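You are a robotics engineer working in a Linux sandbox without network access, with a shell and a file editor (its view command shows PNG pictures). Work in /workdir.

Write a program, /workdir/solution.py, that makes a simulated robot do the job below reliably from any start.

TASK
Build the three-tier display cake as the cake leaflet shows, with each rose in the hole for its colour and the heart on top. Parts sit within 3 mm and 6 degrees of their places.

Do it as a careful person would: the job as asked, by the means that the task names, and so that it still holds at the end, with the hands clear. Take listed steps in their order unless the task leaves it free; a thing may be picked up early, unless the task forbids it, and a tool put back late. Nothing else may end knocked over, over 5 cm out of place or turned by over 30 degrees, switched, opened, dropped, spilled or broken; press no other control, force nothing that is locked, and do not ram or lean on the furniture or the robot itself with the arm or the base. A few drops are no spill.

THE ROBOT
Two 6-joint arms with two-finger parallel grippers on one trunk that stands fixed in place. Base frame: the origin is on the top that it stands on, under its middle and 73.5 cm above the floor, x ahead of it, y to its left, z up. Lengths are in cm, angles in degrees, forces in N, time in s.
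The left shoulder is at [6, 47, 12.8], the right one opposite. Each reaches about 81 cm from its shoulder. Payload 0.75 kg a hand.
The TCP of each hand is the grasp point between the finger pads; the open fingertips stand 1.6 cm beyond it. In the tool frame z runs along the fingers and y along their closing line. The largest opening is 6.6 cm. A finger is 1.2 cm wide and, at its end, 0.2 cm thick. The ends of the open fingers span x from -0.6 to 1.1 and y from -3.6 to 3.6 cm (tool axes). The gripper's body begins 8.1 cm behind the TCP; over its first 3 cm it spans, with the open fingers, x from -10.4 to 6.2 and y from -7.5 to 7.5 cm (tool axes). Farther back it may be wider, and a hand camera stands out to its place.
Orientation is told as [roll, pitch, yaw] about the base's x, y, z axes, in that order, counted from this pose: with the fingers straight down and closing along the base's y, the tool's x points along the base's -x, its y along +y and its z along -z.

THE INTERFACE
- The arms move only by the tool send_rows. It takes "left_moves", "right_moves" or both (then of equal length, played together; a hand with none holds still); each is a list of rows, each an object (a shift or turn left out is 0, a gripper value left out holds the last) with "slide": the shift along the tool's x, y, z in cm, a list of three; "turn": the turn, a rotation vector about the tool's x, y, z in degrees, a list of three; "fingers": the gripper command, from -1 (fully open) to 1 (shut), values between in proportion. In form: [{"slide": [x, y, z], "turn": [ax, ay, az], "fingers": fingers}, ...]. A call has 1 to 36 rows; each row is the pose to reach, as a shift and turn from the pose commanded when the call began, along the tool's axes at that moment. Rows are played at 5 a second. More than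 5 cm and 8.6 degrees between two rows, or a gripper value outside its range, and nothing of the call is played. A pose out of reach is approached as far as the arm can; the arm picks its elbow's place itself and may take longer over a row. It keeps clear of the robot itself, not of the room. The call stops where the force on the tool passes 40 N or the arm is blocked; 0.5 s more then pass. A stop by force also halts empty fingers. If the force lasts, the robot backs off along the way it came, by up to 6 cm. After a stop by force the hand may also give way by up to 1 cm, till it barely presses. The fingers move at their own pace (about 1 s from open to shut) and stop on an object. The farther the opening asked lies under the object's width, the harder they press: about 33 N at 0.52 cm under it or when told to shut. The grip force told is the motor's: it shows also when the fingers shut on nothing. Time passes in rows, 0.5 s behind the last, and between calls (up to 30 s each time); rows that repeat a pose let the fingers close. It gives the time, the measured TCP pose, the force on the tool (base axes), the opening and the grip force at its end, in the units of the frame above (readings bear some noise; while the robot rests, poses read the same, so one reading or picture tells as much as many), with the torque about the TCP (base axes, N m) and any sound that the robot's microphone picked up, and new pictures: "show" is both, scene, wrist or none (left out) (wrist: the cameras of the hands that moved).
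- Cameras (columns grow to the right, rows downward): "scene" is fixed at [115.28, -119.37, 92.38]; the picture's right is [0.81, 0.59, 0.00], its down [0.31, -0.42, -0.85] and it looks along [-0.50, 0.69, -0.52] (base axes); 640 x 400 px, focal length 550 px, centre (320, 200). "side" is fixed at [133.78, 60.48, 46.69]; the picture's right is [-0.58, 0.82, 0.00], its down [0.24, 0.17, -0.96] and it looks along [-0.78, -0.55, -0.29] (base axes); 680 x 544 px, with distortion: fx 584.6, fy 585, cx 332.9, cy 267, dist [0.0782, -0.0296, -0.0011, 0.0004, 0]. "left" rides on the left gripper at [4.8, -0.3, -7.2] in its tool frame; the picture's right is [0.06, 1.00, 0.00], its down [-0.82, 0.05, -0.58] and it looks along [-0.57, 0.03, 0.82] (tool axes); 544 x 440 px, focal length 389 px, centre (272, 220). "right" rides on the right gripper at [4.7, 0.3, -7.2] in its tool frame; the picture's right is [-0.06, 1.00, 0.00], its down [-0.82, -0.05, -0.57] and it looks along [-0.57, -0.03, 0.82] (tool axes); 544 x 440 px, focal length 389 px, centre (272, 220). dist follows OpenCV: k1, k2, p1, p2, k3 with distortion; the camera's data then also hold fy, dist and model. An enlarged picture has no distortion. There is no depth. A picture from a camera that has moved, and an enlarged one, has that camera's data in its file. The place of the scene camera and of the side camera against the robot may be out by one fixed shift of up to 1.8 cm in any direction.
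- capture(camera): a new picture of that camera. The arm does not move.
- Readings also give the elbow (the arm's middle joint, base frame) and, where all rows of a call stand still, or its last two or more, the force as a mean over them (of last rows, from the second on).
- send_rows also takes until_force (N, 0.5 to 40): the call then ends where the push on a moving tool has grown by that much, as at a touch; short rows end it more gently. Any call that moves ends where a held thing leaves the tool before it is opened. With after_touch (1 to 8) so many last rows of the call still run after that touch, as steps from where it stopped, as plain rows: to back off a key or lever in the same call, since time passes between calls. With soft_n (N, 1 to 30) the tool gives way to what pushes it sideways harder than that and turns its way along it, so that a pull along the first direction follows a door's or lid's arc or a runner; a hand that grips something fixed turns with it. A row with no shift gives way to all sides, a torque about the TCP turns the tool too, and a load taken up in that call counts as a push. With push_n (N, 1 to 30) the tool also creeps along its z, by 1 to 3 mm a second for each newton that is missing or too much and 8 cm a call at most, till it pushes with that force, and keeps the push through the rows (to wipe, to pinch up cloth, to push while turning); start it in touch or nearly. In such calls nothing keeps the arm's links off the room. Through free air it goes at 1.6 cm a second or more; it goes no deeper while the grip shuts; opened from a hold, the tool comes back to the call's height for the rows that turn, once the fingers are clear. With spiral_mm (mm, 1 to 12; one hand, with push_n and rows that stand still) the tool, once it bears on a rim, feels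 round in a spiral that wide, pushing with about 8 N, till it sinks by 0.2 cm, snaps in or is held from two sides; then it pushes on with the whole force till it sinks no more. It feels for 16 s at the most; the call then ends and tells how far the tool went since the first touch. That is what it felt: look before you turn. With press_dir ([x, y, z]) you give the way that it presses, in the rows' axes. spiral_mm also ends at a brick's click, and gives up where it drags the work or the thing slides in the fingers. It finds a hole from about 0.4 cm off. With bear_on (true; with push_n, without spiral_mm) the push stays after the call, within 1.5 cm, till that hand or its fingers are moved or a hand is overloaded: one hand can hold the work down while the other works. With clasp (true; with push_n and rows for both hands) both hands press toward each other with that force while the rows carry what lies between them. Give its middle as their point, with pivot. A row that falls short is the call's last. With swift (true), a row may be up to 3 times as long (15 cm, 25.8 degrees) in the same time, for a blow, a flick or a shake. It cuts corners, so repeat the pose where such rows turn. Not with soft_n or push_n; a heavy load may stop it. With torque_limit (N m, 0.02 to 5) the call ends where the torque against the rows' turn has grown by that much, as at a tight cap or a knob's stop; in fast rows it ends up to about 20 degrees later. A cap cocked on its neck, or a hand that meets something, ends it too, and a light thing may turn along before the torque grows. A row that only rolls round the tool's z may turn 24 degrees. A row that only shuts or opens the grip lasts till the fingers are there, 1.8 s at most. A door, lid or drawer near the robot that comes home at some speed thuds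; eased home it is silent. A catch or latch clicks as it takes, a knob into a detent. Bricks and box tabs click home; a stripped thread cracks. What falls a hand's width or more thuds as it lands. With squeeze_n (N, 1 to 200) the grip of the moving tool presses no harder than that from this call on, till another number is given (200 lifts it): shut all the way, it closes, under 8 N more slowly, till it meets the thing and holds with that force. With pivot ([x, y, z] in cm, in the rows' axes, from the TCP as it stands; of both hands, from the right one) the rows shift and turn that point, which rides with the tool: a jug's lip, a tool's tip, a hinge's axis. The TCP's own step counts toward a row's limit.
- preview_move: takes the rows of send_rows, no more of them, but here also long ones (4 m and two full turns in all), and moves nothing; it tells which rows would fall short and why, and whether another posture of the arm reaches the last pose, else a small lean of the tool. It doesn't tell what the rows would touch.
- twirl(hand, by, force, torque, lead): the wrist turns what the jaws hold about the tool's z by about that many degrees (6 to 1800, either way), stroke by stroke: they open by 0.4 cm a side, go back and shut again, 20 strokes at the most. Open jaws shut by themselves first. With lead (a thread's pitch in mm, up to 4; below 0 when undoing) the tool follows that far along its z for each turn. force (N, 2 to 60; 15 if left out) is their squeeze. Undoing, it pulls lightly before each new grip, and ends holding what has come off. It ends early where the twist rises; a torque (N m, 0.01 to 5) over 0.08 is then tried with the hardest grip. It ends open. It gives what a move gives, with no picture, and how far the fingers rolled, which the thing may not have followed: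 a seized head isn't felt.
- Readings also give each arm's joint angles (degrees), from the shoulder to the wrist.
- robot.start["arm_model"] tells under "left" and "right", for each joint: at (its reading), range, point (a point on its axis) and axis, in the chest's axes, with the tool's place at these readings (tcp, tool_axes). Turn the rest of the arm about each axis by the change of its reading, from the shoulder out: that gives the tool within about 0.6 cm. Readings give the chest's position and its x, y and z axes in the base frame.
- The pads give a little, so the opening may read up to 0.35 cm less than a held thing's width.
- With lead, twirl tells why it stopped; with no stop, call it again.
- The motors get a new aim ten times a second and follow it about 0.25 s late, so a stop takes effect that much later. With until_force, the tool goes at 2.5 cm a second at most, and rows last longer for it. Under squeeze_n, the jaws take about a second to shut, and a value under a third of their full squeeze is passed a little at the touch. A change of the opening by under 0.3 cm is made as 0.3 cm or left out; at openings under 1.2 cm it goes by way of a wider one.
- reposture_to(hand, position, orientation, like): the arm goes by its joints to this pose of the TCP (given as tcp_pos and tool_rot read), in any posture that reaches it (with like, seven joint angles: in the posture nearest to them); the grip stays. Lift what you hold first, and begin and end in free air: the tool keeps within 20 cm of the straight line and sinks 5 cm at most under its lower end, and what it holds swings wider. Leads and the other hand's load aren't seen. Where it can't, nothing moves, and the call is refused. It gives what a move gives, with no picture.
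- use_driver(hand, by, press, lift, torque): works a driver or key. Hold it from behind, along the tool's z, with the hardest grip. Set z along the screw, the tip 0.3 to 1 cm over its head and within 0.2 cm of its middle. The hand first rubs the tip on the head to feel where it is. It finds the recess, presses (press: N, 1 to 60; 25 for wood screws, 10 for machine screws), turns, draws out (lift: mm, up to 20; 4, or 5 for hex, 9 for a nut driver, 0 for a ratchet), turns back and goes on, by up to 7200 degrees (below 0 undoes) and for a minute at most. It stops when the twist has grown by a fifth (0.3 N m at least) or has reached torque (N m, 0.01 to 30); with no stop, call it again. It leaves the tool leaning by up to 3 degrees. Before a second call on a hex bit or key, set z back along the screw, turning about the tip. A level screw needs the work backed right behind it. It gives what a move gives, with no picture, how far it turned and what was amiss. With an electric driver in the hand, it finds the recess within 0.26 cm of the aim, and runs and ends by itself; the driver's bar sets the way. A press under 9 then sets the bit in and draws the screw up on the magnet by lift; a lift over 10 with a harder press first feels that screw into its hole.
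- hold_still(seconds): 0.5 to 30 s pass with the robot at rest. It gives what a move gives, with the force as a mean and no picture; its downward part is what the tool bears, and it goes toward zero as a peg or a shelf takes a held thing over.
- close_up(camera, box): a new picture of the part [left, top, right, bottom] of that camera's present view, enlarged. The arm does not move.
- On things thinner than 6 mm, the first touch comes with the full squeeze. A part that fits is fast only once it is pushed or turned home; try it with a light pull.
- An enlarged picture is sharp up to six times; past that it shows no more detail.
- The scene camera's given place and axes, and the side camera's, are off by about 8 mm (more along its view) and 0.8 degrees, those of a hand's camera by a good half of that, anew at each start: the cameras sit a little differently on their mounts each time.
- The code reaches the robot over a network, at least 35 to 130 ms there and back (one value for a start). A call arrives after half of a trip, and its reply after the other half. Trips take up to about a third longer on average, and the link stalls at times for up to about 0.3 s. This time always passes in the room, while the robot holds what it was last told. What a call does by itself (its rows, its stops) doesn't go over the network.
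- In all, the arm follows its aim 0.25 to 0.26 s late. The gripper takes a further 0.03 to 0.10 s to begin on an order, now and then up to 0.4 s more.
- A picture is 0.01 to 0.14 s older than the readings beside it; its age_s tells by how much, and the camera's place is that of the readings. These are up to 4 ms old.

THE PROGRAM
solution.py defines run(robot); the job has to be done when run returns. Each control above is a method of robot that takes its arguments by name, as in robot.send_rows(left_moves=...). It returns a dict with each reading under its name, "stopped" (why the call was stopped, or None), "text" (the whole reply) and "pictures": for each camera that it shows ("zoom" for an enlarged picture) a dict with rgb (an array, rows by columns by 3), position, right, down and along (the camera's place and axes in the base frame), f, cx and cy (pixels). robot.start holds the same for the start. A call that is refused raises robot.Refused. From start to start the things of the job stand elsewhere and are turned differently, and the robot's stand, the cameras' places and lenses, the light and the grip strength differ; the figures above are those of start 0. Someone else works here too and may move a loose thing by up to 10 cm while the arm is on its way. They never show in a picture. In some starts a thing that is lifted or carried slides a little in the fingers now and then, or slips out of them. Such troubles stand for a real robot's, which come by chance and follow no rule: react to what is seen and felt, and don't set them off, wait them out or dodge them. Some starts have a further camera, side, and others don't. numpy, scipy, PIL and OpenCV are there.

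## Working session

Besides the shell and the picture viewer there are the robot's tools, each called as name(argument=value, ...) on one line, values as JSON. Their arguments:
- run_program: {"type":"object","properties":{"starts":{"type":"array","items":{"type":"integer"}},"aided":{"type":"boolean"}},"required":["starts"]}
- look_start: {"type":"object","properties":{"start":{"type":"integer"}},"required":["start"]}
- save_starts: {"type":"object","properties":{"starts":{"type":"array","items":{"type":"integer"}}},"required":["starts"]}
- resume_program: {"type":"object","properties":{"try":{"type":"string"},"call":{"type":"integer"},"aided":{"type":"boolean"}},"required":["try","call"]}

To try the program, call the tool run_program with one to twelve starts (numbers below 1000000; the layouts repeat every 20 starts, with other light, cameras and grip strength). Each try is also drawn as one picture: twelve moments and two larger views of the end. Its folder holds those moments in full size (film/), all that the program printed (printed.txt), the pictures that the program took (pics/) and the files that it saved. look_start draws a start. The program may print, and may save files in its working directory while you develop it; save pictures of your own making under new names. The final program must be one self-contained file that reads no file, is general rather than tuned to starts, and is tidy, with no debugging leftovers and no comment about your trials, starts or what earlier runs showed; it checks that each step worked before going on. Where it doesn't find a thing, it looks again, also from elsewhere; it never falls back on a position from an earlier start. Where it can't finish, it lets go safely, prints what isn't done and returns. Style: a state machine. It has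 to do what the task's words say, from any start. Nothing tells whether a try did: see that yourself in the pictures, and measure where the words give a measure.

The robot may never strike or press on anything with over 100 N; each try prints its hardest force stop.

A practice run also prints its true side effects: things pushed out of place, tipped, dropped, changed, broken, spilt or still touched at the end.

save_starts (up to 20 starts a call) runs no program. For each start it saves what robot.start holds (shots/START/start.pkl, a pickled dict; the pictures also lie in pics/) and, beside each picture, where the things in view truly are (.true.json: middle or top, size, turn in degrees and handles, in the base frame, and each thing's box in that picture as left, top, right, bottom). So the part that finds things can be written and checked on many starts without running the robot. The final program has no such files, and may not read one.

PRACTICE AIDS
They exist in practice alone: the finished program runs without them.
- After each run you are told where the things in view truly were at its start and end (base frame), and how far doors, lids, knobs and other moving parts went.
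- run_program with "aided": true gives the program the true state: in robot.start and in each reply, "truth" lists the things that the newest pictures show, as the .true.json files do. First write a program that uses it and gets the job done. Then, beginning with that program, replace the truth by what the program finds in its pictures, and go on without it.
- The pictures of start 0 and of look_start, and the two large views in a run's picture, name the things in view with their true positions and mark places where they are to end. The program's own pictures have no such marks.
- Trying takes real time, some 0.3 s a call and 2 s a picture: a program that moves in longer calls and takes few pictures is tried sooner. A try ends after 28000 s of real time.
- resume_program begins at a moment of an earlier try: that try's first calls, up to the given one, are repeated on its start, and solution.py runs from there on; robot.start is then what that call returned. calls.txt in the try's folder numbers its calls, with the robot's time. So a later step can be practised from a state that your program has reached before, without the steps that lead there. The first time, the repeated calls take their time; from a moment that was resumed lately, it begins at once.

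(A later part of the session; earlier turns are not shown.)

```bash
cd /workdir && cat src/25_net.py src/30_views.py src/40_search.py
```

```text
# ---------------------------------------------------------------------------------------------- labelling pixels

class Labeller:
    """A small U-Net that tells how likely each 2 x 2 pixels of a picture show each label."""

    def __init__(self, packed):
        data = zlib.decompress(base64.b85decode("".join(packed.split())))
        self.layers, start = [], 0
        while start < len(data):
            rows, columns = map(int, np.frombuffer(data, "<u2", 2, start))
            scale, bias = np.frombuffer(data, "<f4", 2 * columns, start + 4).reshape(2, -1)
            start += 4 + 8 * columns
            self.layers.append((np.frombuffer(data, np.int8, rows * columns, start).reshape(rows, -1) * scale, bias))
            start += rows * columns

    def scores(self, rgb):
        layers = iter(self.layers)

        def convolve(x, stride=1):
            weights, bias = next(layers)
            if len(weights) > x.shape[2]:
                windows = sliding_window_view(np.pad(x, ((1, 1), (1, 1), (0, 0))), (3, 3), (0, 1))
                x = windows[::stride, ::stride].transpose(0, 1, 3, 4, 2)
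            return (x.reshape(-1, len(weights)) @ weights + bias).reshape(*x.shape[:2], -1)

        height, width = rgb.shape[0] // 2, rgb.shape[1] // 2
        x = ((rgb.astype(np.float32) - 128) / 64).reshape(height, 2, width, 2, 3).swapaxes(1, 2)
        levels = [np.maximum(convolve(x.reshape(height, width, 12)), 0)]
        for _ in range(4):
            x = np.maximum(convolve(levels[-1], 2), 0)
            levels.append(np.maximum(x + convolve(x), 0))
        x = levels.pop()
        while levels:
            x = np.maximum(cv2.resize(convolve(x), None, fx=2, fy=2) + levels.pop(), 0)
            x = np.maximum(x + convolve(x), 0)
        return convolve(x)

    def chances(self, rgb):
        height, width = rgb.shape[:2]
        padded = np.pad(rgb, ((0, -height % 32), (0, -width % 32), (0, 0)), "edge")
        scores = (self.scores(padded) + self.scores(padded[:, ::-1])[:, ::-1])[:height // 2, :width // 2] / 2
        odds = np.exp(scores - scores.max(2, keepdims=True))
        return odds / odds.sum(2, keepdims=True)

# ---------------------------------------------------------------------------------------------- pictures

def camera_pose(picture):
    axes = np.column_stack([picture["right"], picture["down"], picture["along"]])
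    return pose(picture["position"], Rotation.from_matrix(axes).as_matrix())


class View(Thing):
    """A labelled picture at the pose of its camera (axes: right, down, along), with the robot's parts in its way."""

    def __init__(self, picture, bearer=None, offset=np.eye(4)):
        super().__init__(bearer.at @ offset if bearer else camera_pose(picture), spread(1.5, 1), bearer)
        self.f, self.centre = picture["f"], np.array([picture["cx"], picture["cy"]]) - 0.5
        self.rgb = np.asarray(picture["rgb"])
        self.size = np.array(self.rgb.shape[1::-1])
        self.riders, self.obstacles, self.arm, self.is_sure = [], [], None, True

    def chances(self):
        return LABELLER.chances(self.rgb)

    def tones(self):
        """The brightness and two colour differences, smoothed a little."""
        mix = np.array([[0.27, 0.27, 0.27], [1.4, 0, -1.4], [0.8, -1.6, 0.8]], np.float32)
        return cv2.GaussianBlur(self.rgb @ mix.T, (0, 0), 0.8)

    @property
    def eye(self):
        return self.at[:3, 3]

    def local(self, points):
        at = self.at
        return (points - at[:3, 3]) @ at[:3, :3]

    def project(self, points):
        p = self.local(points)
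        return p[..., :2] / np.maximum(p[..., 2:], 1e-3) * self.f + self.centre

    def rays(self, pixels):
        flat = (np.asarray(pixels, float) - self.centre) / self.f
        return unit(np.concatenate([flat, np.ones(flat.shape[:-1] + (1,))], -1)) @ self.at[:3, :3].T

    def shows(self, points, border=0):
        pixels = self.project(points)
        inside = ((pixels >= border) & (pixels <= self.size - 1 - border)).all(-1)
        return inside & (self.local(points)[..., 2] > 1)

    def may_show(self, body):
        p = self.local(body.middle)
        slopes = np.vstack([-self.centre, self.size - self.centre]) / self.f
        beyond = (p[:2] - slopes * p[2]) * [[-1], [1]] / np.hypot(1, slopes)
        return max(beyond.max(), -p[2]) < body.radius

    def chances_at(self, pixels):
        """The chances of the labels at a table of pixels; outside the picture they are all 0."""
        return cv2.remap(self.chances, (pixels.astype(np.float32) - 0.5) / 2, None, cv2.INTER_LINEAR)

    def chances_in_sight(self, points, bodies):
        """The chances of the labels at points; they are all 0 where the bodies or the robot hide a point."""
        pixels = self.project(points)
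        far = cast_all([body for body in bodies if self.may_show(body)] + self.screens(), self.eye, self.rays(pixels))[0]
        return self.chances_at(pixels[None])[0] * (self.shows(points) & (far > length(points - self.eye) - 0.1))[:, None]

    def detail(self, thing):
        """How far the view is fine enough to judge a thing by, from 0 to 1."""
        return self.is_sure * np.clip(self.f / length(thing.middle - self.eye) / 8 - 1, 0, 1)

    def screens(self):
        """The parts of the robot that may hide things."""
        return [Body(kind, self.at @ at) for kind, at in self.riders] + self.obstacles


class Outline:
    """Points on a body where the label changes in a view, with the normals in the picture."""

    def __init__(self, body, view, others=(), spacing=5.0):
        eye = apply(inverse(body.at), view.eye)
        away = max(length(eye - body.shape.middle), 0.6 * body.shape.radius)
        own, tangents = body.shape.curves(eye, spacing * away / view.f)
        seen = view.shows(apply(body.at, own), 3)
        own, tangents = own[seen], tangents[seen]
        points = apply(body.at, own)
        pixels = view.project(points)
        normals = unit(view.project(apply(body.at, own + 1e-3 * tangents)) - pixels)[:, ::-1] * [1, -1]
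        sides = body.cast(view.eye, view.rays(np.vstack([pixels - 0.25 * normals, pixels + 0.25 * normals])))[1]
        sides = np.where(sides == OTHER, NOTHING, sides).reshape(2, -1)
        normals[sides[0] < sides[1]] *= -1
        keep = sides[0] != sides[1]
        if keep.any():
            count, away = keep.sum(), length(points[keep] - view.eye)
            near = np.vstack([pixels[keep] - 2 * normals[keep], pixels[keep] + 2 * normals[keep]])
            far = cast_all([other for other in others if other is not body], view.eye, view.rays(near))[0]
            keep[keep] = far.reshape(2, count).min(0) > away - 0.15 - 0.005 * away
        self.body, self.view = body, view
        self.own, self.normals = own[keep], normals[keep]
        self.inner, self.outer = sides.max(0)[keep], sides.min(0)[keep]
        self.found, self.strength = pixels[keep], np.zeros(len(self.own))

    def contrast(self):
        """For each point what the labels count: 1 if they belong inside of the edge, -1 if outside."""
        labels = np.arange(LABEL_COUNT)
        inside, outside = labels == self.inner[:, None], labels == self.outer[:, None]
        rim = self.outer == NOTHING
        if self.body.kind in SMALL_PARTS:
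            inside[rim] = np.isin(labels, self.body.shape.labels)
        outside[rim] = ~inside[rim] & ((labels != FINGER) | (self.body.kind in SMALL_PARTS))
        return inside.astype(np.float32) - outside

    def seek(self, reach):
        """Looks along each normal for the place where the inner label gives way to the outer one."""
        step = 1 if reach < 9 else 2
        offsets = np.arange(-reach - 3 * step, reach + 3.1 * step, step)
        pixels = self.view.project(apply(self.body.at, self.own))
        chances = self.view.chances_at(pixels[:, None] + offsets[:, None] * self.normals[:, None])
        profile = (chances @ self.contrast()[:, :, None])[..., 0]
        runs = sliding_window_view(profile, 6, 1)
        strength = np.minimum(runs[..., :3].max(2), -runs[..., 3:].min(2)) * (runs[..., 2] > 0) * (runs[..., 3] <= 0)
        best = np.arange(len(pixels)), (strength * np.exp(-(offsets[2:-3] / reach) ** 2)).argmax(1)
        before, after = runs[best][:, 2:4].T
        offset = offsets[2:-3][best[1]] + step * np.clip(before / np.maximum(before - after, 1e-6), 0, 1)
        self.found, self.strength = pixels + offset[:, None] * self.normals, np.maximum(strength[best], 0)
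        if reach < 6 and (crisp := np.flatnonzero(np.isin(self.inner, CRISP_LABELS))).size:
            self.sharpen(crisp, pixels[crisp], reach)
        return self

    def sharpen(self, some, pixels, reach):
        """Prefers for some of the points an edge in the picture itself, where the labels allow of one."""
        offsets, normals = np.arange(-reach - 1.5, reach + 1.6, 0.5), self.normals[some, None]
        line = (pixels[:, None] + offsets[:, None] * normals).astype(np.float32)
        along = (normals[..., ::-1] * [1, -1]).astype(np.float32)
        tones = np.mean([cv2.remap(self.view.tones, line + side * along, None, cv2.INTER_LINEAR, None, cv2.BORDER_REPLICATE)
                         for side in (-1, 0, 1)], 0)
        slope = length(tones[:, 3:-1] - tones[:, 1:-3])
        before, peak, after = slope[:, :-2], slope[:, 1:-1], slope[:, 2:]
        chances, contrast = self.view.chances_at(line), self.contrast()[some, :, None]
        allowed = np.minimum(4 * (chances[:, :-6] @ (contrast > 0)) * (chances[:, 6:] @ (contrast < 0)), 1)[..., 0]
        strength = allowed * np.clip((peak - 1.5) / 5, 0, 1) * (peak > before) * (peak >= after)
        best = np.arange(len(some)), (strength * peak ** 0.3 * np.exp(-(offsets[3:-3] / reach) ** 2)).argmax(1)
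        offset = offsets[3:-3][best[1]] + 0.25 * (after - before)[best] / np.maximum((2 * peak - before - after)[best], 1e-6)
        better = strength[best] > 0.5 * self.strength[some]
        self.found[some[better]] = (pixels + offset[:, None] * normals[:, 0])[better]
        self.strength[some] = np.maximum(strength[best], 0.5 * self.strength[some])

    def misfit(self):
        """The points, how far each lies from its edge (px), how that changes as it moves, and how much is usual."""
        points = apply(self.body.at, self.own)
        view = self.view
        p = view.local(points)
        error = ((view.project(points) - self.found) * self.normals).sum(1)
        sideways = (self.normals * p[:, :2]).sum(1) / p[:, 2]
        rate = np.column_stack([self.normals, -sideways]) * (view.f / p[:, 2:]) @ view.at[:3, :3].T
        return points, error, rate, np.hypot(0.6, LABEL_BLUR[self.inner] * view.f / p[:, 2])

    def matched(self):
        """For each point how surely it lies on its edge."""
        _, error, _, usual = self.misfit()
        return self.strength * np.exp(-(error / usual) ** 2 / 8)


def step_rates(points, rate, about):
    """How the misfit changes with a step (as in nudged) of the points about a centre."""
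    return np.hstack([rate, np.radians(np.cross(points - about, rate))])


def outlines_of(views, bodies, others, spacing=6.0):
    result = []
    for view in views:
        shown = [body for body in others if view.may_show(body)] + view.screens()
        result += [Outline(body, view, shown, spacing) for body in bodies if view.may_show(body)]
    return [outline for outline in result if len(outline.own)]


def adjust(views, bodies, free, reaches, others=None, start=None):
    """Moves the free things till the bodies' outlines lie on the edges of the labels, and lessens their doubt.

    Their present poses and doubts are the prior; `start` may give other poses to begin from.  It returns the outlines.
    """
    slots = {item: np.arange(6 * i, 6 * i + 6) for i, item in enumerate(free)}
    priors = [(Thing(item.at, bearer=item.bearer), np.linalg.inv(item.doubt)) for item in free]
    for item, at in zip(free, start or ()):
        item.at = at
    for reach in reaches:
        outlines = [outline.seek(reach) for outline in outlines_of(views, bodies, bodies if others is None else others)]
        for share in (0.5, 0.3, 0.2):
            matrix, slope = np.zeros((6 * len(free),) * 2), np.zeros(6 * len(free))
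            for outline in outlines:
                seen, seeing = outline.body.chain(), outline.view.chain()
                movers = [(item, 1) for item in seen if item in slots and item not in seeing]
                movers += [(item, -1) for item in seeing if item in slots and item not in seen]
                if movers:
                    points, error, rate, usual = outline.misfit()
                    scale = np.maximum(usual, share * reach / 2)
                    weight = outline.strength / (scale * (1 + (error / scale) ** 2 / 6)) ** 2
                    weight /= 1 + outline.strength.sum() / (10 + 8 * outline.body.radius)
                    rates = np.hstack([sign * step_rates(points, rate, item.middle) for item, sign in movers])
                    slot = np.concatenate([slots[item] for item, _ in movers])
                    matrix[np.ix_(slot, slot)] += rates.T @ (rates * weight[:, None])
                    slope[slot] += rates.T @ (weight * error)
            for item, (prior, firmness) in zip(free, priors):
                matrix[np.ix_(slots[item], slots[item])] += firmness
                slope[slots[item]] -= firmness @ gap(item.at, prior.at, item.middle)
            doubt = np.linalg.inv(matrix)
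            for item, step in zip(free, (-doubt @ slope).reshape(-1, 6)):
                item.at = nudged(item.at, step, item.middle)
    for item in free:
        item.doubt = doubt[np.ix_(slots[item], slots[item])]
    return outlines


def agreement(outlines):
    """The share of the outlines' points that lie on their edges."""
    return sum(outline.matched().sum() for outline in outlines) / (sum(len(outline.own) for outline in outlines) + 5)


def rough_camera(view, bodies):
    """The pose of the camera, within its doubt, at which the bodies best cover their labels."""
    random = np.random.default_rng(0)
    rays = view.rays(random.uniform(-20, view.size + 20, (8000, 2)))
    far, label, _ = cast_all([body for body in bodies if view.may_show(body)], view.eye, rays)
    far = np.minimum(far, view.eye[2] / np.maximum(-rays[:, 2], 0.05))
    label = np.maximum(label, OTHER)
    odds = np.bincount(label)[label] ** -0.7
    chosen = random.choice(len(rays), 700, replace=False, p=odds / odds.sum())
    points, label = view.eye + rays[chosen] * far[chosen, None], label[chosen]
    telling = view.chances.sum(2) - view.chances[..., FINGER]
    root, draws = np.linalg.cholesky(view.doubt), random.normal(0, 1.2, (500, 6))
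    for size in (0.7, 0.5, 0.35, 0.25, 0.15, 0.1, 0):
        steps = draws @ root.T
        seen = apply(inverse(pose(view.eye + steps[:, :3], turn(steps[:, 3:]) @ view.at[:3, :3])), points)
        cells = ((seen[..., :2] / np.maximum(seen[..., 2:], 0.1) * view.f + view.centre + 0.5) // 2).astype(int)
        column, row = np.moveaxis(np.clip(cells, 0, view.size // 2 - 1), -1, 0)
        inside = (column == cells[..., 0]) & (row == cells[..., 1])
        fit = (inside * (view.chances[row, column, label] - 0.8 * telling[row, column])).mean(1)
        best = draws[np.argsort(0.0015 * (draws ** 2).sum(1) - fit)[:15]]
        draws = np.vstack([best, np.tile(best, (12, 1)) + random.normal(0, size, (180, 6))])
    return nudged(view.at, root @ draws[0])

# ---------------------------------------------------------------------------------------------- finding things

def evenly_round(count):
    """Directions spread evenly over the sphere."""
    z = 1 - (2 * np.arange(count) + 1) / count
    return heading(137.5 * np.arange(count)) * np.sqrt(1 - z * z)[:, None] + z[:, None] * UP


SIGHT_LINES = evenly_round(120)
INNER_PROBES, OUTER_PROBES = 30, 14
SEARCH_AREA = np.array([(12, -65, 0.2), (82, 65, 32)])


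@functools.cache
def probes_of(kind):
    """For each line of sight some points on the shape with their labels, then some points just beside it."""
    shape, random, size = SHAPES[kind], np.random.default_rng(0), 56
    across = np.linspace(-1.25, 1.25, size) * shape.radius
    grid = np.stack([*np.meshgrid(across, across), np.zeros((size, size))], -1).reshape(-1, 3)
    points, labels = [], []
    for sight in SIGHT_LINES:
        eye, plane = shape.middle + 60 * sight, shape.middle + grid @ turn_onto(UP, sight).T
        rays = unit(plane - eye)
        far, label = shape.cast(eye, rays)
        hits = np.flatnonzero(label >= 0)
        odds = np.bincount(label[hits])[label[hits]] ** -0.6
        inner = random.choice(hits, INNER_PROBES, replace=False, p=odds / odds.sum())
        beside = cv2.distanceTransform((label < 0).reshape(size, size).astype(np.uint8), cv2.DIST_L2, 3).ravel()
        outer = random.choice(np.flatnonzero((beside > 1.5) & (beside < 4)), OUTER_PROBES, replace=False)
        points.append(np.vstack([eye + rays[inner] * far[inner, None], plane[outer]]))
        labels.append(label[inner])
    return np.array(points, np.float32), np.array(labels)


class Evidence:
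    """What a view shows beyond the bodies that are known."""

    def __init__(self, view, bodies):
        self.view, self.shape = view, view.chances.shape[:2]
        self.rays = view.rays(np.indices(self.shape)[::-1].reshape(2, -1).T * 2 + 0.5)
        self.far, self.loose = np.full(len(self.rays), np.inf), view.chances.reshape(-1, LABEL_COUNT).copy()
        for body in view.screens() + list(bodies):
            self.explain(body)

    def explain(self, body):
        if self.view.may_show(body):
            far = body.cast(self.view.eye, self.rays)[0]
            self.far = np.minimum(self.far, far)
            covered = cv2.dilate(np.isfinite(far).reshape(self.shape).astype(np.uint8), np.ones((5, 5)))
            self.loose[np.ix_(np.flatnonzero(covered), body.labels)] = 0

    def choose(self, kind):
        """Prepares what each pixel says for and against a thing of this kind."""
        labels = np.arange(LABEL_COUNT)
        own = np.isin(labels, SHAPES[kind].labels)
        self.support = self.loose @ own.astype(np.float32)
        chances = self.view.chances.reshape(-1, LABEL_COUNT)
        self.against = chances @ (~own & ((labels < PILLAR) | (labels == LEAFLET))).astype(np.float32)
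        self.against += 0.3 * chances @ (~own & (labels >= PILLAR) & (labels < FINGER)).astype(np.float32)

    def cells(self, points):
        """The cells that show points, and whether the points can be seen there."""
        column, row = np.moveaxis((self.view.project(points) + 0.5) // 2, -1, 0)
        inside = (column >= 0) & (column < self.shape[1]) & (row >= 0) & (row < self.shape[0])
        cells = np.where(inside, row * self.shape[1] + column, 0).astype(int)
        return cells, inside & (length(points - self.view.eye) < self.far[cells] + 0.3)

    def votes(self, points):
        cells, seen = self.cells(points)
        return seen * (self.support[cells] - self.against[cells])

    def scores(self, kind, poses):
        """How well a thing at each of the poses fits the view (up to 1), and the share of it that is in sight."""
        points, labels = probes_of(kind)
        sight = ((apply(inverse(poses), self.view.eye) - SHAPES[kind].middle) @ SIGHT_LINES.T).argmax(1)
        cells, seen = self.cells(apply(poses, points[sight]))
        inner, outer, n = cells[:, :INNER_PROBES], cells[:, INNER_PROBES:], INNER_PROBES
        fit = (self.support[inner] + self.loose[inner, labels[sight]]) / 2 - self.against[inner]
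        telling = np.minimum(self.support[inner] + self.against[inner], 1)
        excess = (seen[:, n:] * self.support[outer]).mean(1)
        return (seen[:, :n] * fit).mean(1) - 0.5 * excess, (seen[:, :n] * telling).mean(1)


class Search:
    """Looks through views for things that the known bodies don't explain."""

    def __init__(self, views, bodies):
        self.views, self.bodies = views, list(bodies)
        self.evidence = [Evidence(view, bodies) for view in views]
        self.random = np.random.default_rng(len(bodies))

    def scores(self, kind, poses):
        return np.sum([evidence.scores(kind, poses) for evidence in self.evidence], 0)

    def seeds(self, kind, area):
        """A few points on which the views agree that they belong to such a thing."""
        points = [np.zeros((0, 3))]
        for evidence in self.evidence:
            cells = np.flatnonzero(evidence.support > 0.6)
            rays = evidence.rays[self.random.choice(cells, min(len(cells), 150), replace=False)]
            along = evidence.view.eye + rays[:, None] * np.arange(5, 220, 0.5)[:, None]
            points.append(along[((along > area[0]) & (along < area[1])).all(2)])
        points = np.vstack(points)
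        votes = sum(evidence.votes(points) for evidence in self.evidence) - 0.01 * points[:, 2]
        for _ in range(4):
            if len(points) and votes.max() > 0.5:
                seed = points[votes.argmax()]
                votes[length(points - seed) < 0.7 * SHAPES[kind].radius] = 0
                yield seed

    def best_pose(self, kind, seed):
        """The pose through a point that fits best, by a random search that narrows."""
        random, shape, count = self.random, SHAPES[kind], 900
        tilts = np.choose(random.integers(4, size=count), [0, 90, *np.degrees(np.arccos(random.uniform(-1, 1, (2, count))))])
        tilts = tilts if kind in SMALL_PARTS else np.abs(random.normal(0, 7, count))
        rot = spin(2, random.uniform(0, 360, count)) @ spin(1, tilts) @ spin(2, random.uniform(0, 360, count))
        anchors = random.choice(probes_of(kind)[0][:, :INNER_PROBES].reshape(-1, 3), count)
        poses = pose(seed, rot) @ pose(-anchors)
        for size in (1, 0.8, 0.6, 0.45, 0.3, 0.2, 0.12, 0):
            score = self.scores(kind, poses)[0] - np.maximum(-0.2 - apply(poses, shape.corners[::5])[..., 2].min(1), 0)
            best = poses[np.argsort(-score)[:20]]
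            steps = random.normal(0, size * np.r_[[0.13 * shape.radius] * 3, [14 if kind in SMALL_PARTS else 4] * 2, 20], (240, 6))
            moves = pose(shape.middle + steps[:, :3], turn(steps[:, 3:])) @ pose(-shape.middle)
            poses = np.vstack([best, np.tile(best, (12, 1, 1)) @ moves])
        return poses[0]

    def refine(self, kind, at):
        """The body near a pose, fitted to the edges.  A tier is tried at several turns."""
        trials = []
        for angle in (0,) if kind in SMALL_PARTS else range(0, 120, 20):
            body = Body(kind, at @ pose(rot=spin(2, angle)), spread(1.5, 25))
            outlines = adjust(self.views, [body], [body], (14, 9, 6, 4), self.bodies)
            trials.append((agreement(outlines), len(trials), body))
        return max(trials)[2]

    def likely_poses(self, kind, area):
        """The two likeliest poses of a further thing of a kind."""
        for evidence in self.evidence:
            evidence.choose(kind)
        poses = [self.best_pose(kind, seed) for seed in self.seeds(kind, area)]
        return sorted(poses, key=lambda at: -self.scores(kind, at[None])[0, 0])[:2]

    def find(self, kind):
        """The likeliest further thing of a kind, or None."""
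        for at in self.likely_poses(kind, SEARCH_AREA):
            body = self.refine(kind, at)
            score, sight = self.scores(kind, body.at[None])[:, 0]
            if score > max(0.9, 0.4 * sight):
                self.bodies.append(body)
                for evidence in self.evidence:
                    evidence.explain(body)
                return body
        return None
```

```bash
cd /workdir && cat src/50_reach.py src/55_calibration.py src/60_arm.py
```

```text
# ---------------------------------------------------------------------------------------------- reach and clearance

SHOULDERS = {"left": np.array([6.0, 47.0, 12.8]), "right": np.array([6.0, -47.0, 12.8])}
UPPER_ARM, FOREARM, WRIST_TO_TCP, ELBOW_BEND = 30.594, 30.0, 20.0, 11.31
JOINT_LOW, JOINT_HIGH = np.array([-130, -90, 20, -170, 7, -170]), np.array([130, 69.5, 165, 170, 123, 170])
JOINT_RESERVE = np.array([5, 4, 12, 8, 6, 8])
FINGERS_DOWN = np.diag([-1.0, 1.0, -1.0])
CAMERA_IN_TOOL, CAMERA_LOOKS = np.array([4.75, 0, -7.2]), unit([-0.57, 0, 0.82])
FULL_OPENING = 6.6


def links(shoulder, q):
    """The elbow, the wrist and the tool's pose for joint angles."""
    q = np.moveaxis(np.asarray(q, float), -1, 0)
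    waist = spin(2, q[0])
    forearm = waist @ spin(1, q[1] + q[2])
    rot = forearm @ spin(2, q[3]) @ spin(1, q[4]) @ spin(2, q[5])
    elbow = shoulder + UPPER_ARM * (waist @ spin(1, q[1] + ELBOW_BEND))[..., 2]
    wrist = elbow + FOREARM * forearm[..., 2]
    return elbow, wrist, pose(wrist + WRIST_TO_TCP * rot[..., 2], rot)


def joints_for(shoulder, tool, least_bend=0.1):
    """The joint angles for tool poses.  A wrist that lies too far out is drawn in till the elbow has the least bend."""
    w = tool[..., :3, 3] - WRIST_TO_TCP * tool[..., :3, 2] - shoulder
    far = np.clip(length(w), 1, length(UPPER_ARM * heading(0) + FOREARM * heading(least_bend)))
    bend = np.degrees(np.arccos((far ** 2 - UPPER_ARM ** 2 - FOREARM ** 2) / (2 * UPPER_ARM * FOREARM)))
    lean = np.degrees(np.arctan2(length(w[..., :2]), w[..., 2])
                      - np.arccos((far ** 2 + UPPER_ARM ** 2 - FOREARM ** 2) / (2 * UPPER_ARM * far)))
    m = np.swapaxes(spin(2, bearing(w)) @ spin(1, lean + bend), -1, -2) @ tool[..., :3, :3]
    return np.stack([bearing(w), lean - ELBOW_BEND, bend + ELBOW_BEND, bearing(m[..., 2]), angle_between(m[..., 2], UP),
                     bearing(m[..., 2, :] * [-1, 1, 1])], -1)


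def spare_travel(q):
    """How far the joints are from their limits, in units of the reserve that a plan should keep."""
    return (np.minimum(q - JOINT_LOW, JOINT_HIGH - q) / JOINT_RESERVE).min(-1)


def tool_rot(azimuth, tilt, roll=0.0):
    """The fingers lean from straight down toward an azimuth; with no roll the camera is under the hand."""
    return spin(2, azimuth) @ spin(1, -np.asarray(tilt)) @ FINGERS_DOWN @ spin(2, roll)


def finger_balls(opening):
    """Balls (x, y, z, radius in the tool's axes) that cover the two fingers."""
    balls = []
    for back in (0, 0.5, 1.1, 1.8, 2.7, 3.7, 4.8, 6.0):
        xs = np.linspace(0.05 - 0.36 * back, 0.95 + 0.2 * back, 3)
        ys = (0.05,) if back == 0 else (0.05 + 0.1 * back, 0.12 + 0.44 * back)
        balls += [(x, side * (opening / 2 + y), 1.55 - back, 0.05) for x in xs for y in ys for side in (1, -1)]
    return np.array(balls)


def palm_balls(opening):
    """Balls that cover the rest of the hand."""
    balls = [(x, side * (opening / 2 + y), z, 1.2) for x, z in ((1.9, -5.3), (-1.3, -5.6), (1.5, -7.4)) for y in (1.6, 3.0)
             for side in (1, -1)]
    balls += [(x, y, -9.7, 1.9) for x in (-0.7, 1.0) for y in np.linspace(-6, 6, 7)]
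    balls += [(5.2, 0, -8.0, 1.3), (4.0, 0, -10.0, 1.2), (-5.0, 0, -13.0, 2.2)]
    balls += [(x, y, z, 1.4) for x, z in ((-9.3, -11.0), (-7.9, -10.0), (-6.6, -9.1), (-7.4, -12.5)) for y in (-1.1, 1.1)]
    return np.array(balls + [(0, 0, z, 3.8) for z in (-13.5, -16.5, -20)])


@functools.cache
def body_balls(kind):
    """Balls that cover a part, in its own axes."""
    shape = SHAPES[kind]
    balls = []
    for x, y, z0, z1, r in shape.drums:
        if r < 1.5:
            inset = min(r, (z1 - z0) / 2)
            balls += [(x, y, z, r) for z in np.linspace(z0 + inset, z1 - inset, int((z1 - z0) / r) + 1)]
        else:
            balls += [(*(r * out[:2]), z, 0.1) for out in heading(np.arange(0, 360, 15)) for z in (z0, z1)]
    if shape.blocks:
        balls += [(*corner, 0.05) for corner in shape.edges[::3, 0]]
    return np.array(balls)


def moved_balls(at, balls):
    points = apply(at, balls[:, :3])
    return np.concatenate([points, np.broadcast_to(balls[:, 3:], points.shape[:-1] + (1,))], -1)


class Table:
    """The table top with the arms' bases on it, as something to keep clear of."""

    kind, middle, radius = "table", np.zeros(3), np.inf

    @staticmethod
    def distance(points, within=np.inf):
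        out = np.hypot(points[..., 0] - SHOULDERS["left"][0], np.abs(points[..., 1]) - SHOULDERS["left"][1])
        return np.minimum(points[..., 2], np.maximum(out - 11, points[..., 2] - 18))


def clearance(balls, bodies, enough=3.0):
    """For each set of balls the least gap to the bodies, up to `enough`."""
    points, radii = balls[..., :3], balls[..., 3]
    least = np.full(len(balls), float(enough))
    middles = (points.max(-2) + points.min(-2)) / 2
    spans = (length(points - middles[:, None]) + radii).max(-1)
    for body in bodies:
        near = (length(middles - body.middle) - spans - body.radius < least) & (least > -0.5)
        if near.any():
            gaps = body.distance(points[near], enough + radii[near]) - radii[near]
            least[near] = np.minimum(least[near], gaps.min(-1))
    return least


def finger_clearance(tools, opening, bodies, enough):
    """The fingers' gap at tool poses.  They may come closer to the table and the board, which a touch doesn't move."""
    balls = moved_balls(tools, finger_balls(opening))
    firm = [body for body in bodies if body.kind in ("table", "board")]
    return np.minimum(clearance(balls, firm, enough) + 0.15, clearance(balls, [b for b in bodies if b not in firm], enough))

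# ---------------------------------------------------------------------------------------------- calibration

class Calibration:
    """What an arm's readings miss, learnt from where pictures show its hand to be.

    The values are the joints' offsets, a step of the arm's base and a step of the tool.
    """

    USUAL = np.r_[np.zeros(12), -0.155, np.zeros(5)]
    DEVIATION = np.array([0.9, 0.3, 0.4, 2.6, 1.4, 2.5, 1.6, 1.6, 0.15, 0.25, 0.3, 0.01, 0.04, 0.04, 0.05, 0.12, 0.08, 0.01])
    UNEXPLAINED = spread(0.03, 0.09)

    def __init__(self, shoulder):
        self.shoulder = shoulder
        self.sightings = {}
        self.take(self.USUAL)
        self.doubt = np.diag(self.DEVIATION ** 2)

    def take(self, values):
        self.values = values
        self.base, self.tip = pose(self.shoulder + values[6:9], turn(values[9:12])), pose(values[12:15], turn(values[15:]))

    def links(self, q):
        elbow, wrist, tool = links(np.zeros(3), q + self.values[:6])
        return apply(self.base, elbow), apply(self.base, wrist), self.base @ tool @ self.tip

    def joints_for(self, tool, *least_bend):
        return joints_for(np.zeros(3), inverse(self.base) @ tool @ inverse(self.tip), *least_bend) - self.values[:6]

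    def tools(self, q):
        """The tool's poses at sets of joints, and how they change with the values."""
        values, poses = self.values, []
        for step in np.vstack([1e-3 * np.eye(len(values)), np.zeros(len(values))]):
            self.take(values + step)
            poses.append(self.links(q)[2])
        return poses[-1], np.stack([steps_between(poses[-1], other) * 1e3 for other in poses[:-1]], -1)

    def hand(self, q):
        """The hand at one set of joints, with its doubt."""
        (at,), (rates,) = self.tools(q[None])
        return Thing(at, rates @ self.doubt @ rates.T + 2 * self.UNEXPLAINED)

    def learn(self, q, at, firmness):
        """Takes in a pose of the tool, with the inverse of its covariance.  It replaces one at like joints."""
        self.sightings[tuple(q // 3)] = q, at, firmness @ np.linalg.inv(np.eye(6) + self.UNEXPLAINED @ firmness)
        q, seen, firmness = map(np.array, zip(*self.sightings.values()))
        weight, prior = np.ones(len(q)), np.diag(self.DEVIATION ** -2)
        for repeat in range(4):
            expected, rates = self.tools(q)
            error = steps_between(expected, seen)
            if repeat:
                weight = 1 / (1 + np.einsum("ni,nij,nj->n", error, firmness, error) / 15)
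            pull = np.swapaxes(rates, 1, 2) @ (firmness * weight[:, None, None])
            self.doubt = np.linalg.inv(prior + (pull @ rates).sum(0))
            self.take(self.values + self.doubt @ (np.einsum("nij,nj->i", pull, error) + prior @ (self.USUAL - self.values)))

# ---------------------------------------------------------------------------------------------- the arms

FRICTION_LAG = np.array([0.30, 0.62, 0.40, 0.15, 0.17, 0.30])  # how far each joint trails its aim when it moves
LEAST_STEP = np.array([0.3, 0.4, 0.35, 0.3, 0.3, 0.4])  # a joint that breaks loose jumps about so far
LANDING_SPREAD = np.array([0.12, 0.17, 0.15, 0.12, 0.12, 0.15])
MOST_SAG = np.array([0.6, 1.0, 1.0, 0.8, 0.8, 0.8])  # how far an aim may be corrected; more would lean on something
LIFTS = ((3, 0), (6, 0), (6, 3), (10, 2), (15, 5), (21, 8), (28, 12))  # ways up and toward the shoulder, for detours
JOINT_SETS = np.array(list(itertools.product((False, True), repeat=6)))[1:]


class Interrupted(Exception):
    """A move ended early, or what was to be done can't go on as planned."""


class Arm:
    """One arm.  `q` are the joints as read, `aim` the joints as commanded, `hand` is where the tool truly is."""

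    def __init__(self, robot, side):
        self.robot, self.side, self.shoulder = robot, side, SHOULDERS[side]
        self.signs = np.array([-1, 1, 1, -1, 1, -1] if side == "left" else [1] * 6)  # of the joints' readings
        self.calibration, self.correction = Calibration(self.shoulder), np.eye(4)
        self.hand, self.held = Thing(np.eye(4)), None
        self.note(robot.start)
        self.mount = inverse(links(self.shoulder, self.q)[2]) @ camera_pose(robot.start["pictures"][side])
        self.extra_sag, self.opening_asked = np.zeros(6), FULL_OPENING
        self.aim, self.aim_known = self.q - self.sag(self.q), False

    def note(self, reply):
        rot = Rotation.from_euler("xyz", reply[self.side + "_tool_rot"], degrees=True).as_matrix() @ FINGERS_DOWN
        self.q = joints_for(self.shoulder, pose(reply[self.side + "_tcp_pos"], rot))
        self.is_twisted = np.abs(np.delete(reply[self.side + "_joint angles"], 2) * self.signs - self.q).max() > 6
        self.opening = reply[self.side + "_gripper_width"]
        self.hand.at = self.tool_at(self.q)
        return reply

    def believe(self, hand):
        """Takes the hand's present pose and doubt as given, also for the poses near it."""
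        self.correction = hand.at @ inverse(self.calibration.links(self.q)[2])
        self.hand.at, self.hand.doubt = hand.at, hand.doubt

    def picture(self):
        return self.robot.capture(camera=self.side)["pictures"][self.side]

    def is_shut(self):
        return self.opening < 0.15

    def is_laden(self):
        return self.held is not None and self.held.kind in TIER_TOP

    def tool_at(self, q):
        return self.correction @ self.calibration.links(q)[2]

    def joints_for(self, tool):
        return self.calibration.joints_for(inverse(self.correction) @ tool)

    def nearest_joints(self, tool, least_bend=8):
        """The joints for a pose of the tool, or for the nearest one that the arm can take."""
        return np.clip(self.calibration.joints_for(inverse(self.correction) @ tool, least_bend), JOINT_LOW - 2, JOINT_HIGH + 1)

    def balls(self, q, opening):
        """Balls that cover the hand (without its fingers) and the forearm at sets of joints."""
        elbow, wrist, tool = self.calibration.links(q)
        along = wrist[..., None, :] + (elbow - wrist)[..., None, :] * np.linspace(0.15, 1, 7)[:, None]
        forearm = np.concatenate([along, np.full(along.shape[:-1] + (1,), 3.8)], -1)
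        return np.concatenate([moved_balls(tool, palm_balls(opening)), forearm], -2)

    def fingers(self):
        """The kinds of the two fingers and their poses in the tool's axes."""
        return [(kind, pose([0, side * self.opening / 2, 0])) for kind, side in (("finger+", 1), ("finger-", -1))]

    def bodies(self):
        """The arm as it stands now."""
        upper_arm = np.linspace([*self.shoulder, 5], [*self.calibration.links(self.q)[0], 5], 6)
        return [Cloud(np.vstack([self.balls(self.q, self.opening), upper_arm]))] + [
            Body(kind, self.hand.at @ at) for kind, at in self.fingers()]

    def gaps(self, q, bodies, enough):
        """The least gap of the arm, and of what it holds, to the bodies at each set of joints."""
        tools, opening = self.tool_at(q), max(self.opening, self.opening_asked)
        balls = [self.balls(q, opening), moved_balls(tools, finger_balls(opening)[::3])]
        if self.held:
            balls.append(moved_balls(tools @ self.held.offset, body_balls(self.held.kind)))
        return clearance(np.concatenate(balls, -2), [body for body in bodies if body is not self.held], enough)

    def route(self, goal, bodies, margin=2.5):
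        """Joint angles that lead clear of the bodies to the goal, or None.  Near its ends the margin is less."""
        ends = np.array([self.q, goal])
        end_places, end_gaps = self.tool_at(ends)[:, :3, 3], self.gaps(ends, bodies, margin)

        def is_free(start, end):
            q = np.linspace(start, end, int(np.abs((end - start) * [1, 1, 0.8, 0.4, 0.4, 0.25]).max() / 1.5) + 3)
            tools = self.tool_at(q)
            needed = (end_gaps - 0.15 + 0.3 * length(tools[:, None, :3, 3] - end_places)).min(1)
            if self.is_laden() and angle_between((tools @ self.held.offset)[:, :3, 2], UP).max() > 25:
                return False
            return (self.gaps(q, bodies, margin) >= np.minimum(needed, margin - 0.01)).all()

        if is_free(*ends):
            return [goal]
        lifted = []
        for q in ends:
            tool, inward = self.tool_at(q), -heading(q[0])
            options = self.joints_for(np.array([raised(tool, rise * UP + back * inward) for rise, back in LIFTS]))
            lifted.append([q] + [option for option in options if spare_travel(option) > 0 and is_free(q, option)])
        paths = [[a, b] for a in lifted[0] for b in lifted[1]]
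        paths += [[a, (a + b) / 2 - [0, up, 0, 0, 0, 0], b] for a, b in paths for up in (10, 25)]
        paths.sort(key=lambda path: np.abs(np.diff([self.q, *path, goal], axis=0)).max(1).sum())
        for _ in range(150):
            a, b = (options[RANDOM.integers(len(options))] for options in lifted)
            paths.append([a, (a + b) / 2 + RANDOM.normal([0, -15, 0, 0, 0, 0], [25, 15, 20, 30, 25, 30]), b])
        for path in paths:
            if spare_travel(path[1]) > -0.1 and all(is_free(a, b) for a, b in zip(path, path[1:])):
                path = [self.q, *path, goal]
                return [b for a, b in zip(path, path[1:]) if np.abs(a - b).max() > 1e-6]
        return None

    def sag(self, q):
        """How far the joints give under the weight of the arm and its load."""
        upper, fore = np.sin(np.radians([q[1] + ELBOW_BEND, q[1] + q[2]]))
        out, sideways, _ = spin(2, -q[0]) @ links(self.shoulder, q)[2][:3, 2]
        return np.array([0, 0.6 + upper - 0.2 * out, 0.55 + 0.3 * out, -0.55 * sideways * fore, 0.05, 0]) + self.extra_sag

    def take_known_aim(self, q):
        """Goes to a posture by the joints, which also tells what pose later rows are counted from."""
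        tool = links(self.shoulder, q)[2]
        orientation = Rotation.from_matrix(tool[:3, :3] @ FINGERS_DOWN).as_euler("xyz", degrees=True)
        like = np.insert(q * self.signs, 2, 0)
        self.note(self.robot.reposture_to(hand=self.side, position=tool[:3, 3].tolist(), orientation=orientation.tolist(),
                                          like=like.tolist()))
        self.aim, self.aim_known, self.extra_sag = q, True, np.zeros(6)

    def send(self, aims, pace=1.0, rest=1, **options):
        """Plays joint aims as rows; a pace under 1 makes the rows shorter."""
        rows = []
        for start, end in zip([self.aim] + list(aims), aims):
            tools = links(self.shoulder, np.linspace(start, end, 9))[2]
            way = length(np.diff(tools[:, :3, 3], axis=0)).max() * 8 / 4.2
            swing = length(steps_between(tools[:-1], tools[1:])[:, 3:]).max() * 8 / 8.0
            count = int(max(way, swing, np.abs(end - start).max() / 12) / pace) + 1
            rows += list(np.linspace(start, end, count + 1)[1:])
        rows += [rows[-1]] * rest
        while rows:
            now, rows = rows[:22], rows[22:]
            steps = inverse(links(self.shoulder, self.aim)[2]) @ links(self.shoulder, now)[2]
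            fingers = float(np.clip(1 - 2 * self.opening_asked / FULL_OPENING, -1, 1))
            moves = [{"slide": s[:3, 3].tolist(), "turn": turn_of(s[:3, :3]).tolist(), "fingers": fingers} for s in steps]
            reply = self.note(self.robot.send_rows(**{self.side + "_moves": moves}, **options))
            self.aim = now[-1]
            if reply["stopped"] or self.is_twisted:
                self.aim, self.aim_known = self.q - self.sag(self.q), False
                raise Interrupted(f"the {self.side} arm: {reply['stopped'] or 'it has taken another posture'}")

    def follow(self, path, pace=1.0, in_touch=False):
        """Moves through joint angles, aiming ahead for weight and friction, and learns from where it lands."""
        aims = []
        self.extra_sag *= 1 - min(np.abs(path[-1] - self.q).max() / 60, 0.5)
        for start, end in zip([self.q] + list(path), path):
            moving = np.clip((end - start) / 0.15, -1, 1)
            aims += [q - self.sag(q) + FRICTION_LAG * moving for q in (start, end)]
        self.send(aims, pace)
        if not in_touch:
            self.extra_sag = np.clip(self.extra_sag + 0.5 * np.abs(moving) * (self.q - end), -MOST_SAG, MOST_SAG)

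    def slide(self, shift, pace=0.5, in_touch=False):
        """Moves the tool straight, without turning it."""
        tools = [raised(self.hand.at, shift * share) for share in np.linspace(0, 1, int(length(shift) / 2.5) + 2)[1:]]
        self.follow(self.nearest_joints(np.array(tools)), pace, in_touch)

    def fine_step(self, goal, point, tolerance):
        """Joints that bring a point of the tool nearest to its goal when as few joints as needed break loose.

        The tolerance is a covariance of the step.  It also returns the present error in units of the tolerance.
        """
        wanted = self.nearest_joints(goal) - self.q
        tools = self.tool_at(self.q + wanted / 2 + np.vstack([np.zeros(6), 0.01 * np.eye(6)])) @ pose(point)
        rates = np.linalg.solve(np.linalg.cholesky(tolerance), steps_between(tools[[0] * 6], tools[1:]).T / 0.01)
        error, options = rates @ wanted, []
        for chosen in JOINT_SETS:
            step = np.linalg.solve((rates * chosen).T @ (rates * chosen) + 0.3 * np.eye(6), (rates * chosen).T @ error + 0.3 * wanted)
            step = np.sign(step) * np.maximum(np.abs(step), LEAST_STEP) * chosen
            options.append((((error - rates @ step) ** 2).sum() + ((rates * chosen * LANDING_SPREAD) ** 2).sum(), step))
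        return self.q + min(options, key=lambda option: option[0])[1], length(error)

    def settle(self, goal, point, tolerance, tries=10):
        """Corrects the tool's pose till it is within the tolerance; returns the error left, in units of it."""
        for attempt in range(tries + 1):
            q, error = self.fine_step(goal, point, tolerance)
            if error < 1 + 0.1 * attempt or attempt == tries:
                return error
            if attempt > 2 and length(apply(self.tool_at(self.nearest_joints(goal)), point) - apply(self.hand.at, point)) > 0.8:
                raise Interrupted(f"something holds the {self.side} hand up")
            self.follow([q], 0.3)

    def press(self, goal, point, tolerance, tries):
        """Like settle, where the tool may touch something: it only insists on the height, and not for long."""
        sag = self.extra_sag.copy()
        for _ in range(tries):
            self.follow([self.fine_step(goal, point, tolerance)[0]], 0.15)
            if (apply(self.hand.at, point) - apply(goal, point))[2] < 0.25:
                break
        self.extra_sag = sag

    def set_fingers(self, opening, **options):
        self.opening_asked = min(opening, FULL_OPENING)
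        self.send([self.aim], rest=6, **options)
```

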